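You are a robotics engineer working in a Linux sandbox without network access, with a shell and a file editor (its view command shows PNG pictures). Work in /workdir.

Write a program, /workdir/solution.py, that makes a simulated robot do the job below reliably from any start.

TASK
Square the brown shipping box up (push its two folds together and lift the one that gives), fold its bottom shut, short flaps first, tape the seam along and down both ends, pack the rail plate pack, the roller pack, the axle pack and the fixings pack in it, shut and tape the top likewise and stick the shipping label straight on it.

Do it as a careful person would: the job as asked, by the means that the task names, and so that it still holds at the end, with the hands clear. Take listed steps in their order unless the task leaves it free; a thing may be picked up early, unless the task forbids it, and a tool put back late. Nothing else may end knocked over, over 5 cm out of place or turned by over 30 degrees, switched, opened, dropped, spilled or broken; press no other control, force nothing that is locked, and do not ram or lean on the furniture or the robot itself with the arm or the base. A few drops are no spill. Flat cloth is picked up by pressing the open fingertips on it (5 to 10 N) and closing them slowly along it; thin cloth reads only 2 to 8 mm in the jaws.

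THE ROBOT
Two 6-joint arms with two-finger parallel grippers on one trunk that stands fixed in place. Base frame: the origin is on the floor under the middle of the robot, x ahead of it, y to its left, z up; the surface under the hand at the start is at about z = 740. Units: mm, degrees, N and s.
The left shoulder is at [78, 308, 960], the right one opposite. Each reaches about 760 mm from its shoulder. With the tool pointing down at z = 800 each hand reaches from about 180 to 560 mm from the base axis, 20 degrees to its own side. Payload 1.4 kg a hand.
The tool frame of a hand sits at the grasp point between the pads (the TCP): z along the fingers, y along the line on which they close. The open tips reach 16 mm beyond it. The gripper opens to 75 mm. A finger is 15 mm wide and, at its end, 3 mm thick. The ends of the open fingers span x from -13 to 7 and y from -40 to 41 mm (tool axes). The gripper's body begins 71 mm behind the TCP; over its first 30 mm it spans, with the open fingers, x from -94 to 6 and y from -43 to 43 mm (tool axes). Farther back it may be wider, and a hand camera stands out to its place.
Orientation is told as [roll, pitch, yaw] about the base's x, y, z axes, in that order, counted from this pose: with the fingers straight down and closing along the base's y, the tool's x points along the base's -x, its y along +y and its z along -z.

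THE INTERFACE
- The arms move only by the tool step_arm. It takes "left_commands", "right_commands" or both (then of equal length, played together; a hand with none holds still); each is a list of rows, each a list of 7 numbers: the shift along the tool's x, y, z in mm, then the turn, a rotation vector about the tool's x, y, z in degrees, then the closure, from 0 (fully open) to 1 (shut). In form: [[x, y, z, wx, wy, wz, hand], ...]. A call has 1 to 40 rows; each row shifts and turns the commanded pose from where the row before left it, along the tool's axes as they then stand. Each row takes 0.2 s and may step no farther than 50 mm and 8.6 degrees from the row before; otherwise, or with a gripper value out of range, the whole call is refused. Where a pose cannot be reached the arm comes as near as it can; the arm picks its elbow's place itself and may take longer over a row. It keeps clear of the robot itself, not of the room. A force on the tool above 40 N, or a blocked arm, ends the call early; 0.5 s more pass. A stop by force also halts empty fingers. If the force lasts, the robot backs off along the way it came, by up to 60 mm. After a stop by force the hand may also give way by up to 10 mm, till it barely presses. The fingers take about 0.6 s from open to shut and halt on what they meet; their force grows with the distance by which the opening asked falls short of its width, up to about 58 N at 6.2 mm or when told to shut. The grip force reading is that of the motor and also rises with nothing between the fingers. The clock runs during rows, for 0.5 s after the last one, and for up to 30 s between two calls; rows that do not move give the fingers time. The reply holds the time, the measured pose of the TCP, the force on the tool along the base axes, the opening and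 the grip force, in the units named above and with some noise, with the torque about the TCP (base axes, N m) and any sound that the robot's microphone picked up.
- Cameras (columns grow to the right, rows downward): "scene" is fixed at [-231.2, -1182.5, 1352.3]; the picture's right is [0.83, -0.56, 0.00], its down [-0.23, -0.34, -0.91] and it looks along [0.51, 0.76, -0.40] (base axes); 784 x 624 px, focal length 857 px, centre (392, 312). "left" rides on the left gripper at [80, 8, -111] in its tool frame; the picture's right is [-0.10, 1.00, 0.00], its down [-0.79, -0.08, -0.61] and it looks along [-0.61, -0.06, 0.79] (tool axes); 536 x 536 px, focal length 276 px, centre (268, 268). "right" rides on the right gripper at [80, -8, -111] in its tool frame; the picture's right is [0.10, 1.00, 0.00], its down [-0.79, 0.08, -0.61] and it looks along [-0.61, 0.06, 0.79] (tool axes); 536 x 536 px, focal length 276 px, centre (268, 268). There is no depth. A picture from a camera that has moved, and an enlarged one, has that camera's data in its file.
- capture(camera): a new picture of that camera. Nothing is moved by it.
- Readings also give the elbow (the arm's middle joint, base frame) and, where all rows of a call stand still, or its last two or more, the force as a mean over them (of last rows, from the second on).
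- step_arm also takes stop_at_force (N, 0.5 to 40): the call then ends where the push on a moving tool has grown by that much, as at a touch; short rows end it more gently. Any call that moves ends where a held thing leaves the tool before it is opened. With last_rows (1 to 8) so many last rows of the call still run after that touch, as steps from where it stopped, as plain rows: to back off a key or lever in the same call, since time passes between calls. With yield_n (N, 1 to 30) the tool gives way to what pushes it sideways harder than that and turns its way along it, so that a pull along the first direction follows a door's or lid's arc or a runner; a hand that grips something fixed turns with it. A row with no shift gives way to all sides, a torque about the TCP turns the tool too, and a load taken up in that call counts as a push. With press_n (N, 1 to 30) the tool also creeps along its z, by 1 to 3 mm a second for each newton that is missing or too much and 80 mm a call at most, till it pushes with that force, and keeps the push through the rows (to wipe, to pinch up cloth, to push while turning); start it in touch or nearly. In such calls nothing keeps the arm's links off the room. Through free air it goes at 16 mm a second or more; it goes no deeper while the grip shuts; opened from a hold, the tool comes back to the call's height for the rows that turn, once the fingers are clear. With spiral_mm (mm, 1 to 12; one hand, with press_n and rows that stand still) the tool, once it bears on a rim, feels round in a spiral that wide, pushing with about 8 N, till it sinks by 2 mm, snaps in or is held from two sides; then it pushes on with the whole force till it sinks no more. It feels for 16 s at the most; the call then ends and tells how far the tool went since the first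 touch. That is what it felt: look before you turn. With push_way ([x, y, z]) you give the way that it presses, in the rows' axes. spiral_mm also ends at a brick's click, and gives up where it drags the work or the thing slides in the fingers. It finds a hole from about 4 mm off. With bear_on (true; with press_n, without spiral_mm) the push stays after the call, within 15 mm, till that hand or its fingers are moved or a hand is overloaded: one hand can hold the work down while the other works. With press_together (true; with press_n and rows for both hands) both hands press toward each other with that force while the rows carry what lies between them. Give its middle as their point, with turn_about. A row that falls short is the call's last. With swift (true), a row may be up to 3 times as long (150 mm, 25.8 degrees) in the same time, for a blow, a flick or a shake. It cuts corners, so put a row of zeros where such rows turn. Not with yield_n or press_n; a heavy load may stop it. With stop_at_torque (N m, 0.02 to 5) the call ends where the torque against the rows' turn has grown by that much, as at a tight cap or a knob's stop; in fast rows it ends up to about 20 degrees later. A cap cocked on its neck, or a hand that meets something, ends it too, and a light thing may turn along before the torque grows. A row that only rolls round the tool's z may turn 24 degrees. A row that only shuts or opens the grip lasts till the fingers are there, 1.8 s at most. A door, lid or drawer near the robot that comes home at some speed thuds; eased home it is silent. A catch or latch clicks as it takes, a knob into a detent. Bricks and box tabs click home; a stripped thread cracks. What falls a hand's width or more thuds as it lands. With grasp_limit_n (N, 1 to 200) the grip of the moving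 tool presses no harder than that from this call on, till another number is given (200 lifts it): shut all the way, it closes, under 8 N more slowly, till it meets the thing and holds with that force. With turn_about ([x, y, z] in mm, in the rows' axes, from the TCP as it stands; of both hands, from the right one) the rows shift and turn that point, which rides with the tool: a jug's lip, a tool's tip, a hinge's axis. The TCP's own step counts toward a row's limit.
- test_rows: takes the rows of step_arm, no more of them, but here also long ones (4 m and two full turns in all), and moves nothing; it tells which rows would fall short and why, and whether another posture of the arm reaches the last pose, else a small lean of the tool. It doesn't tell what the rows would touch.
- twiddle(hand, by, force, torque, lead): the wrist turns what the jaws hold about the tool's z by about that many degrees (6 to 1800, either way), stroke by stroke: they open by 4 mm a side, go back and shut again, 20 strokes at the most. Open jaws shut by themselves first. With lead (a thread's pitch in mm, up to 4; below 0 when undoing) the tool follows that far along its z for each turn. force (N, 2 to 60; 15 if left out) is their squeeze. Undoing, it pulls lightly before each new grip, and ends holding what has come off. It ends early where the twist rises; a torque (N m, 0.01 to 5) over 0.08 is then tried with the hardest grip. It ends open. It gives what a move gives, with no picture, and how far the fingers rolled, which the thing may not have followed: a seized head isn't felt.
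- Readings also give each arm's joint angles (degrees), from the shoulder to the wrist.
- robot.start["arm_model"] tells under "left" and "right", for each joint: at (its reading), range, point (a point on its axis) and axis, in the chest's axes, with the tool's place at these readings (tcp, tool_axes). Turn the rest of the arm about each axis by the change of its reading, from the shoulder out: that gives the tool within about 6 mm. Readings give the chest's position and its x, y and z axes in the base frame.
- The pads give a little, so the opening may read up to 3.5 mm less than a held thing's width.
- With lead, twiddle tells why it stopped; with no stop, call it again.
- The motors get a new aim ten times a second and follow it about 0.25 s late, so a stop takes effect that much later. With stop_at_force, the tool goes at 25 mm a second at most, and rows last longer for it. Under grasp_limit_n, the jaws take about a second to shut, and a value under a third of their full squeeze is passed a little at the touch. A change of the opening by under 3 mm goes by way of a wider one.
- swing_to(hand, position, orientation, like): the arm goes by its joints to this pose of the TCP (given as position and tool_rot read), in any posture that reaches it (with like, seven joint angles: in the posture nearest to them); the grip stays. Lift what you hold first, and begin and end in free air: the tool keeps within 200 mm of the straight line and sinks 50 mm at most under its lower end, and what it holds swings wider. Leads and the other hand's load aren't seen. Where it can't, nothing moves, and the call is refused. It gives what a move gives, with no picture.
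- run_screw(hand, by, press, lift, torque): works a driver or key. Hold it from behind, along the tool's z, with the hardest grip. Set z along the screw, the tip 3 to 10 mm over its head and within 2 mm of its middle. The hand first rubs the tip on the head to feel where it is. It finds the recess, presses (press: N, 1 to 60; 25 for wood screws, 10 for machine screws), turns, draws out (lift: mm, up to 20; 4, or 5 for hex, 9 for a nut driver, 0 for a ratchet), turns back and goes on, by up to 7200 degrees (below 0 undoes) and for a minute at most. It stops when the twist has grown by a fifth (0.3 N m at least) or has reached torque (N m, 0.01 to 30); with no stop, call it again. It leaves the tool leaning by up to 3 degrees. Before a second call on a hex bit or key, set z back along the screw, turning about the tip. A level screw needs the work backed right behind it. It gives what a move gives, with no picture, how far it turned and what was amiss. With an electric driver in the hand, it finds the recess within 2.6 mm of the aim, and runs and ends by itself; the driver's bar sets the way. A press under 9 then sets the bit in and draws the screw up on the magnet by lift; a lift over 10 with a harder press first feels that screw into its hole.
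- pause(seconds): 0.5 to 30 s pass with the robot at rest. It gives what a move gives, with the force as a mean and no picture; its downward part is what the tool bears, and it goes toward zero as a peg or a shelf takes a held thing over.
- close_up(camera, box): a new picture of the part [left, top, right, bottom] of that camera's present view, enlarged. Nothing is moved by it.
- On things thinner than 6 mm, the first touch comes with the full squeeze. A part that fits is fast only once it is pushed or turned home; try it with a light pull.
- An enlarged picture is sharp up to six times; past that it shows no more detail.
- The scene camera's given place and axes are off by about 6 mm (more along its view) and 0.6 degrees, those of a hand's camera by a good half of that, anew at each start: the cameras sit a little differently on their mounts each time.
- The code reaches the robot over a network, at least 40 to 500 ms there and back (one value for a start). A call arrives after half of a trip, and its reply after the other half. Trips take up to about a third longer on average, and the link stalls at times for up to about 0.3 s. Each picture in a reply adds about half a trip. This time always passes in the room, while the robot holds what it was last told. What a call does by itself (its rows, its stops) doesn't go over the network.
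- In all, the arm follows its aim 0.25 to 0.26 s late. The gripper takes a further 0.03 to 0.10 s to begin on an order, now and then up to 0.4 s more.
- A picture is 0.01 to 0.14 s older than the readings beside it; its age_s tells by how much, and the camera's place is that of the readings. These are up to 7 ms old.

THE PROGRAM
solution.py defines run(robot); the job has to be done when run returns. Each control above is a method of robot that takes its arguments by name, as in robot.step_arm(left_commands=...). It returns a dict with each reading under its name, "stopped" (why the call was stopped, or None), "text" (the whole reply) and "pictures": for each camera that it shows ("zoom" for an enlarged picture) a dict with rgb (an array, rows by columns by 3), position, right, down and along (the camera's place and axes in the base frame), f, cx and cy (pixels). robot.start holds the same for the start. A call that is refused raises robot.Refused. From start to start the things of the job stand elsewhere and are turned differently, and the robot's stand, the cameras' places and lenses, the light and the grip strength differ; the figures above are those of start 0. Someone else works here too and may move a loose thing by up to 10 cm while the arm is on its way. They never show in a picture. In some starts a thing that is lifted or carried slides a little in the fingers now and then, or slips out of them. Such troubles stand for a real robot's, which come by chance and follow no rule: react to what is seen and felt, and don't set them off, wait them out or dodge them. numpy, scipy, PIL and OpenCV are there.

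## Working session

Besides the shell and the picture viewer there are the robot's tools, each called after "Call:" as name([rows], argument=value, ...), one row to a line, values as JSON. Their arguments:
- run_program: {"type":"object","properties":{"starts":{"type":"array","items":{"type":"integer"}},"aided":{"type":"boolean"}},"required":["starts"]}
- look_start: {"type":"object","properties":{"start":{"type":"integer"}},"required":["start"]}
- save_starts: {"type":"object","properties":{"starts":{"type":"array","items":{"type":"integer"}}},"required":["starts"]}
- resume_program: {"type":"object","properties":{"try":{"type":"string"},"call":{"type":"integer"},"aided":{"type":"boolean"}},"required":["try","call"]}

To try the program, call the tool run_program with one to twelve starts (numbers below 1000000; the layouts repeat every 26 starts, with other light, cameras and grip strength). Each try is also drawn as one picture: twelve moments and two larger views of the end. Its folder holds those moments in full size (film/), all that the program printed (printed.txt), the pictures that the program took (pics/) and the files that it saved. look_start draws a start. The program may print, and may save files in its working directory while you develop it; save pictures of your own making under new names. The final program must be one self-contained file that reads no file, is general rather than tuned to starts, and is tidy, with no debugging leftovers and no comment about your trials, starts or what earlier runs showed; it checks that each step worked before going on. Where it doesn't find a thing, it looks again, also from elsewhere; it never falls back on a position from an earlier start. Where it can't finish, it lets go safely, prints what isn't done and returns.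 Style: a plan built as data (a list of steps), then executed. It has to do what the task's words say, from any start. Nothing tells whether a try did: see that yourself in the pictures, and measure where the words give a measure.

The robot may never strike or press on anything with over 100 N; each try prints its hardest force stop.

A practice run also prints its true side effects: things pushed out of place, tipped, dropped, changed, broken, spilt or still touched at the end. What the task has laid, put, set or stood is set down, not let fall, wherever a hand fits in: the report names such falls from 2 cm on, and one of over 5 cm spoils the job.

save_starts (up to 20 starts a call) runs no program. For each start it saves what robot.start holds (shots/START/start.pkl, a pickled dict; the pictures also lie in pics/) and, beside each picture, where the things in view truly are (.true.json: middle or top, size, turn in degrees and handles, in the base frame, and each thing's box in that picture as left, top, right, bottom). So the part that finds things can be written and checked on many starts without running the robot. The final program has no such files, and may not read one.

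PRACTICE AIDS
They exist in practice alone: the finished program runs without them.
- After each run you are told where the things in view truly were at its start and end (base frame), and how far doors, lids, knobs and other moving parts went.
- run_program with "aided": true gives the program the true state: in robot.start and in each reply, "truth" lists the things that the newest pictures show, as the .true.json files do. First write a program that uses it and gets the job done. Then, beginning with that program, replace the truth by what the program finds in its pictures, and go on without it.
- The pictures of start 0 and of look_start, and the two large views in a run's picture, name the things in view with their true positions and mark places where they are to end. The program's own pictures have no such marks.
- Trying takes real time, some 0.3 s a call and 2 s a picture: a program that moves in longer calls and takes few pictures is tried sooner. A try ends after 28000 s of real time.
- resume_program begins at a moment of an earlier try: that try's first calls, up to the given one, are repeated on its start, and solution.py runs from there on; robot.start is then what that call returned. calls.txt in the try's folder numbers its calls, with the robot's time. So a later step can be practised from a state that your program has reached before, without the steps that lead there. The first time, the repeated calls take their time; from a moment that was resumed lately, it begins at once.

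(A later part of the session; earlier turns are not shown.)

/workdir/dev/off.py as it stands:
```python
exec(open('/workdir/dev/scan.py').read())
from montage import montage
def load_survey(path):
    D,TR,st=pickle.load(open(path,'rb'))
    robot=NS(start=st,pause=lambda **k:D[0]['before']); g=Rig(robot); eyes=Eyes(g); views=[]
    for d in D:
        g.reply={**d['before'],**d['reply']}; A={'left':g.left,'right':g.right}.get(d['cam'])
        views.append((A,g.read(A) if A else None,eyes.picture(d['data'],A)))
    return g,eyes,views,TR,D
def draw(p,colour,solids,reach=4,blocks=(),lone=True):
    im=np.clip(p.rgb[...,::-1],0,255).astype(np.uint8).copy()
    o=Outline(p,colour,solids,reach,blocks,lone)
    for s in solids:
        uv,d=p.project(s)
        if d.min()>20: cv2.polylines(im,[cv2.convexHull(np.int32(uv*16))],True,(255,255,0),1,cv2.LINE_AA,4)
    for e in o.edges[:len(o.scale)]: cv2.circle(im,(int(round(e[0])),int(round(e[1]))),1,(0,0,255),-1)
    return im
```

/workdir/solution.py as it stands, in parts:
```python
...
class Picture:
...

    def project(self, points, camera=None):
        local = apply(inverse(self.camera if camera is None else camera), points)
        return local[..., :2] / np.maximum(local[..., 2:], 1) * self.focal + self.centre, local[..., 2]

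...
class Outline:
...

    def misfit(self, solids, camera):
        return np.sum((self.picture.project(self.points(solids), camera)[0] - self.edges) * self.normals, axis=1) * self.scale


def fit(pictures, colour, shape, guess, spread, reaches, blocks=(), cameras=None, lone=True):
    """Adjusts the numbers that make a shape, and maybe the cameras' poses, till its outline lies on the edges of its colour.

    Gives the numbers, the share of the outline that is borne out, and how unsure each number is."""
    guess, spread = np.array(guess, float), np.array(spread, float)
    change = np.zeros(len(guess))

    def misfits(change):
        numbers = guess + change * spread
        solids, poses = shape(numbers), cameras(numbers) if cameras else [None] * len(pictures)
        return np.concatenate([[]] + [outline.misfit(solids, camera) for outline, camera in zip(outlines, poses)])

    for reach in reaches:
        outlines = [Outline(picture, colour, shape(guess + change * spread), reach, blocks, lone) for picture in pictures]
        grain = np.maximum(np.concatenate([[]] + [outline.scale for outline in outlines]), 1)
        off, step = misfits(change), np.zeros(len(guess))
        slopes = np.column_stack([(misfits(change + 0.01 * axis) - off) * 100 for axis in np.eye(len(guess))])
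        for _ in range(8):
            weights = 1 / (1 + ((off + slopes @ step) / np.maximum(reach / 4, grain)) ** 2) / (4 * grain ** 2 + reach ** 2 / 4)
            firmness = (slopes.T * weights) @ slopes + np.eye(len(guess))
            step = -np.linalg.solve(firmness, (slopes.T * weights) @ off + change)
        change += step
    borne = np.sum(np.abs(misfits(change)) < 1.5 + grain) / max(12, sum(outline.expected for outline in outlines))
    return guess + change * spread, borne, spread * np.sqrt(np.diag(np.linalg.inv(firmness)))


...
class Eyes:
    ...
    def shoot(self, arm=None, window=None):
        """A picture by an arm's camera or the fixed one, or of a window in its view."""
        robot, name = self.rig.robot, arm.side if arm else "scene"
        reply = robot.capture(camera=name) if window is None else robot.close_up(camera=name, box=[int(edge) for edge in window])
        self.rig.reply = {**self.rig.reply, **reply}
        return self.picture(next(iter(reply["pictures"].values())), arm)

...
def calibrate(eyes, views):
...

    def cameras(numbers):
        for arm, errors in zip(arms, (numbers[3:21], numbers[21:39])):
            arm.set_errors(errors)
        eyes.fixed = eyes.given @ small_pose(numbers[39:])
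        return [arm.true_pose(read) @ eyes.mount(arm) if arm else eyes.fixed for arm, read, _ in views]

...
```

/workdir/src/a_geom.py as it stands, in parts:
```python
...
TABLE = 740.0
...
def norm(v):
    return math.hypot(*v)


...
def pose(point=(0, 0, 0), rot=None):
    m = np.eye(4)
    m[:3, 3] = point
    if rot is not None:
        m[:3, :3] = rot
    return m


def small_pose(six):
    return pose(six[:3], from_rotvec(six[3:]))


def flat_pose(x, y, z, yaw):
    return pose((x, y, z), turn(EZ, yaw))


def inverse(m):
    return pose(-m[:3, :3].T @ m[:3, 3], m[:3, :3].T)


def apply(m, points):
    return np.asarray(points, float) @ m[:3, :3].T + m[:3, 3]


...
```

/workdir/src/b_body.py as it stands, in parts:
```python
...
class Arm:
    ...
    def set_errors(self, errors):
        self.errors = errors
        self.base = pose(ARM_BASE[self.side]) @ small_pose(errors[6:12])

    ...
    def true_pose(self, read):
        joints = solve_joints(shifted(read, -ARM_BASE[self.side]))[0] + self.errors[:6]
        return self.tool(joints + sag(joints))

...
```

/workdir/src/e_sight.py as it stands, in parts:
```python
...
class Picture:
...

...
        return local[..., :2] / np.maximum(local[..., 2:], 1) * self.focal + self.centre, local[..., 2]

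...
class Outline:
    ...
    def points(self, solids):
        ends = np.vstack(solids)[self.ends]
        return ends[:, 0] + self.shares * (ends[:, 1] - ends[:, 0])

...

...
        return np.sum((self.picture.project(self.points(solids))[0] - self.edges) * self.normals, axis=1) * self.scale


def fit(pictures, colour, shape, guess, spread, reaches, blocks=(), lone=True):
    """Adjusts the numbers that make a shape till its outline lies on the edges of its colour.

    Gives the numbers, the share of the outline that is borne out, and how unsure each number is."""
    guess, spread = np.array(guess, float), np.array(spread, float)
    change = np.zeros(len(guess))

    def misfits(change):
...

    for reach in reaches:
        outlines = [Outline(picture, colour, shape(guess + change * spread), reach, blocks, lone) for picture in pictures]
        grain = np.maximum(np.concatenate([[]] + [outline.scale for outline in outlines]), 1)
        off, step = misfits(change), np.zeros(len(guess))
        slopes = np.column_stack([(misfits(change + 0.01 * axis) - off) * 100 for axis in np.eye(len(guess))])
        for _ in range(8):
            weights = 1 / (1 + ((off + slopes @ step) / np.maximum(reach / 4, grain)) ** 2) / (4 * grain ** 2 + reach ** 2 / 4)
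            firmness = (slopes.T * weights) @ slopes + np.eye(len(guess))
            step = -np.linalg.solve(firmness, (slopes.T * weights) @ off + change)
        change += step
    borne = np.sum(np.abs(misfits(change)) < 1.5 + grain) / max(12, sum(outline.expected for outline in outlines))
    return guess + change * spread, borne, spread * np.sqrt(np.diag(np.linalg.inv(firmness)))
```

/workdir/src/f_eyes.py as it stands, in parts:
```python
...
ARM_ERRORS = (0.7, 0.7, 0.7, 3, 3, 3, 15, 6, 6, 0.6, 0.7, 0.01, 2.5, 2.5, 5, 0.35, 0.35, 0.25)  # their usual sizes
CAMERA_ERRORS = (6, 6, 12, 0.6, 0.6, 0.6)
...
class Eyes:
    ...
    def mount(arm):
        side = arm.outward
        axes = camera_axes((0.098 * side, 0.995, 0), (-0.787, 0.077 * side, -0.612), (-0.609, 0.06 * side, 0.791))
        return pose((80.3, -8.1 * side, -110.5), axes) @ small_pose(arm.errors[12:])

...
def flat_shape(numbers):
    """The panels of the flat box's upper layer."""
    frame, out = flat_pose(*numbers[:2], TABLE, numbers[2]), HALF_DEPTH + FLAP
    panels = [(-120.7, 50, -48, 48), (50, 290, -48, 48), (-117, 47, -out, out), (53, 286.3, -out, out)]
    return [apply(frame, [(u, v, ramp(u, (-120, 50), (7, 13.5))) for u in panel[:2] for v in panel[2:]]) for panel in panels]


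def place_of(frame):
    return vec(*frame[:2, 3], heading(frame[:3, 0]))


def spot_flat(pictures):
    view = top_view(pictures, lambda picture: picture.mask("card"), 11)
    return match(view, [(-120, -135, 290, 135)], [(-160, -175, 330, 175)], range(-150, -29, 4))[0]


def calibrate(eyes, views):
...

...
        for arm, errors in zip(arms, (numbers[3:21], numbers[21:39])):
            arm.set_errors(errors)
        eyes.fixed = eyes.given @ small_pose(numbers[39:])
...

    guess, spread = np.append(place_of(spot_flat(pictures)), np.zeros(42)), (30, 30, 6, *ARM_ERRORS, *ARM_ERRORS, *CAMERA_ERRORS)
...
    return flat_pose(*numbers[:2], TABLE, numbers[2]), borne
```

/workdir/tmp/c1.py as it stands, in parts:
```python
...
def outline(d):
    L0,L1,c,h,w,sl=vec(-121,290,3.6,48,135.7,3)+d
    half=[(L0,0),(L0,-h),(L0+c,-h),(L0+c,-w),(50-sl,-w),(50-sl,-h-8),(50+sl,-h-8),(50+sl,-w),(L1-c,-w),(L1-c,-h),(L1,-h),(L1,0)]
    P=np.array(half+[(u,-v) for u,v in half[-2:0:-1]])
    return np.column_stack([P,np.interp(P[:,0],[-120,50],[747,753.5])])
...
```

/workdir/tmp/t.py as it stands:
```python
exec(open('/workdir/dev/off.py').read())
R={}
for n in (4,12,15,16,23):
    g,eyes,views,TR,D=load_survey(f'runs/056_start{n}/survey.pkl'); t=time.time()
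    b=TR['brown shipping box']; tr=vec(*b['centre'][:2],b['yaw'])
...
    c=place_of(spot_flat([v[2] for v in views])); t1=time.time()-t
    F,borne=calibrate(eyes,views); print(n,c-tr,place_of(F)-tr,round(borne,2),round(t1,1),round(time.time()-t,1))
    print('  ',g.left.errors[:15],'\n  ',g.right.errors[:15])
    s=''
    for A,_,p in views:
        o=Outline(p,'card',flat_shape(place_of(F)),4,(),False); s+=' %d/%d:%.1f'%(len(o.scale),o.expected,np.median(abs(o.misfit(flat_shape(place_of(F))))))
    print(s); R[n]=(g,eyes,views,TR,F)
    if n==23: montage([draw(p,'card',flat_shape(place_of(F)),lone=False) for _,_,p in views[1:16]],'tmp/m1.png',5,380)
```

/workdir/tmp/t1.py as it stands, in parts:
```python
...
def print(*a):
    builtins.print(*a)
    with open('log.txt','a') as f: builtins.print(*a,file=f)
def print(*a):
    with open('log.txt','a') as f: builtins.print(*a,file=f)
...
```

View /workdir/tmp/m1.png

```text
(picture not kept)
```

```bash
cd /workdir; python3 - <<'E'
s=open('src/e_sight.py').read()
s=s.replace('''    def project(self, points, camera=None):
        local = apply(inverse(self.camera if camera is None else camera), points)''','''    def project(self, points):
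        local = apply(inverse(self.camera), points)''')
s=s.replace("def misfit(self, solids, camera):","def misfit(self, solids):").replace("self.picture.project(self.points(solids), camera)","self.picture.project(self.points(solids))")
s=s.replace("blocks=(), cameras=None, lone=True","blocks=(), lone=True").replace("make a shape, and maybe the cameras' poses, till","make a shape till")
s=s.replace('''        numbers = guess + change * spread
        solids, poses = shape(numbers), cameras(numbers) if cameras else [None] * len(pictures)
        return np.concatenate([[]] + [outline.misfit(solids, camera) for outline, camera in zip(outlines, poses)])''','''        solids = shape(guess + change * spread)
        return np.concatenate([[]] + [outline.misfit(solids) for outline in outlines])''')
open('src/e_sight.py','w').write(s)
s=open('src/f_eyes.py').read()
s=s.replace("        self.rig.reply = {**self.rig.reply, **reply}\n","")
a=s.index("    def cameras(numbers):")
s=s[:a]+'''    def shape(numbers):
        for arm, errors in zip(arms, (numbers[3:21], numbers[21:39])):
            arm.set_errors(errors)
        eyes.fixed = eyes.given @ small_pose(numbers[39:])
        for arm, read, picture in views:
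            picture.camera = arm.true_pose(read) @ eyes.mount(arm) if arm else eyes.fixed
        return flat_shape(numbers)

    guess, spread = np.append(place_of(spot_flat(pictures)), np.zeros(42)), (30, 30, 6, *ARM_ERRORS, *ARM_ERRORS, *CAMERA_ERRORS)
    numbers, borne, _ = fit(pictures, "card", shape, guess, spread, (70, 50, 35, 24, 14, 8, 5, 3, 3), lone=False)
    return flat_pose(*numbers[:2], TABLE, numbers[2]), borne


'''
open('src/f_eyes.py','w').write(s)
s=open('tmp/t.py').read()
s=s.replace(",None))))",'))))').replace("print(list(D[1]['reply']))","")
s=s.replace("    c=place_of(spot","    print([round(norm((r@pose((80.3,-8.1*A.outward,-110.5)))[:3,3]-d['data']['position']),1) for (A,r,p),d in zip(views,D) if A])\n    c=place_of(spot")
open('tmp/t.py','w').write(s)
E
python3 tmp/t.py
```

```text
[0.6, 0.6, 0.9, 0.5, 0.6, 1.1, 0.7, 0.8, 0.4, 0.7, 0.9, 0.8, 0.5, 0.3]
4 [-6.  1.  0.] [-8.3  3.4 -0.2] 0.93 1.3 5.4
   [-0.5 -0.5 -0.2  1.8  0.6  3.4  1.   0.6 -4.   0.4 -0.9 -0.  -0.4 -1.1  1.8] 
   [ 0.1  0.5 -1.4  2.3  1.2 -1.3  1.1  2.6 -4.4 -0.  -0.8  0.   0.   2.7 -1.7]
 215/215:0.3 53/53:1.4 118/118:0.3 154/155:0.4 96/96:0.9 71/72:1.2 114/125:0.6 200/201:0.8 215/215:0.3 78/78:1.2 130/131:1.8 88/92:0.7 121/122:0.8 137/137:0.7 0/0:nan 128/134:0.8 114/119:0.3
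[0.9, 0.8, 1.0, 0.7, 1.2, 1.2, 1.0, 0.5, 0.4, 0.8, 0.8, 0.4, 0.5, 0.6]
12 [-16.   2.  -2.] [-10.4   5.9   0.6] 0.95 1.0 5.1
   [-0.3 -0.8  0.3  1.4  2.7 -1.7 -6.2 -3.6  1.6  0.6 -1.  -0.   1.4  0.  -0.5] 
   [  0.7   0.7  -0.9  -1.9  -1.1  -2.9 -15.9   5.   -1.    0.6  -0.9   0.   -1.    0.5  -1.6]
 78/79:0.4 24/24:1.5 187/189:0.4 107/108:0.9 167/167:0.9 128/128:1.9 166/169:0.7 162/163:0.7 87/88:0.5 166/166:0.7 155/157:1.7 174/177:0.7 82/86:0.5 174/174:0.6 132/134:0.5 181/181:0.5 53/55:0.6
[0.4, 0.7, 0.5, 0.5, 0.6, 0.4, 0.6, 0.4, 0.6, 0.5, 0.6, 0.4, 0.4, 0.4]
15 [-14.  10.   2.] [-0.   2.8  0.2] 0.91 1.0 4.9
   [ 0.2  0.3 -1.1 -0.1  0.1  1.8 -0.9 -2.5 -0.3  0.2 -1.   0.  -1.7  0.7  2.2] 
   [-0.3 -0.5 -0.3 -3.4  1.5 -2.6 -9.4  2.   0.  -0.1 -0.4 -0.  -2.7  5.7 -4.1]
 178/189:0.6 113/114:1.6 134/137:0.7 102/106:0.9 157/159:1.3 115/130:0.3 166/166:0.4 127/127:1.1 178/189:0.6 90/90:1.2 120/120:1.0 112/116:1.4 190/194:0.6 181/181:0.8 180/181:0.7 140/143:0.3 178/189:0.7
[0.4, 0.5, 0.9, 1.0, 1.2, 0.9, 1.0, 0.4, 0.4, 0.8, 0.8, 0.4, 0.6, 0.1]
16 [-16.  -5.   2.] [-5.4  2.   0.4] 0.94 1.0 5.0
   [ 0.1 -0.1  0.1  4.   0.8  0.2  8.8 -2.9  1.9  0.6 -1.2  0.   0.9 -2.6 -0.5] 
   [ 0.2  0.6 -0.9 -0.5  0.1 -1.4 -4.8  0.8 -0.9  0.2 -0.8  0.   1.5  3.1 -4.6]
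 195/197:0.4 47/47:0.9 187/192:0.4 116/120:0.6 154/158:0.8 116/120:1.5 135/135:0.4 187/191:0.7 195/197:0.4 121/121:0.8 163/166:0.8 144/145:0.7 162/162:0.5 173/173:0.8 119/120:0.6 182/182:0.6 196/197:0.4
[0.8, 1.9, 1.0, 1.5, 1.2, 1.2, 1.0, 0.9, 0.4, 0.8, 1.2, 0.7, 0.5, 0.4]
23 [-7.  7.  1.] [ 0.9 -0.8  0.5] 0.94 1.0 6.4
   [ 0.2 -0.9 -0.4 -0.1 -0.6 -2.4  0.3 -2.2  3.5  1.4 -1.2  0.   1.3 -3.5  7.7] 
   [-0.1  0.8 -0.4 -0.1 -0.8 -3.   4.4  2.7 -4.8  0.4 -1.4 -0.  -0.1  2.5  0.1]
 186/192:0.5 15/15:1.1 143/143:0.5 119/123:0.8 113/113:0.9 95/121:1.1 148/170:0.6 172/175:0.6 186/192:0.5 109/109:1.0 126/136:0.7 112/113:0.7 90/90:0.5 177/177:0.4 107/108:0.4 171/172:0.4 186/192:0.5
numpy/_core/fromnumeric.py:3860: RuntimeWarning: Mean of empty slice.
  return _methods._mean(a, axis=axis, dtype=dtype,
numpy/_core/_methods.py:144: RuntimeWarning: invalid value encountered in scalar divide
  ret = ret.dtype.type(ret / rcount)
```

```bash
cd /workdir && ls && ls src dev tmp && wc -l src/*.py
```

```text
dev
pics
runs
shots
solution.py
src
src_old
src_v1
start0
tmp
dev:
cal.py
cur_exp.py
exp.sh
fl.py
fl2.py
fl3.py
fl4.py
gun.py
gun2.py
gun3.py
lib0.py
lib1.py
lib2.py
mock.py
montage.py
off.py
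qt.py
scan.py
show.sh
sq.py
st.sh
truth.py
vis.py

src:
a_geom.py
b_body.py
c_rig.py
d_things.py
e_sight.py
f_eyes.py
k_square.py
l_carry.py
m_flaps.py
n_tape.py
o_packs.py

tmp:
a.txt
c1.py
c2.py
c3.py
c4.py
c5.py
c6.py
c7.py
cal.pkl
cal2.pkl
e.py
last.pkl
lay.py
lay2.py
looks.py
m1.png
m2.png
map.png
map.py
o.txt
o1.py
r1.py
s1.py
s2.py
s3.py
s4.py
t.py
t1.py
t2.py
  115 src/a_geom.py
  175 src/b_body.py
  203 src/c_rig.py
   86 src/d_things.py
  178 src/e_sight.py
   91 src/f_eyes.py
  102 src/k_square.py
   67 src/l_carry.py
  115 src/m_flaps.py
  140 src/n_tape.py
   48 src/o_packs.py
 1320 total
```

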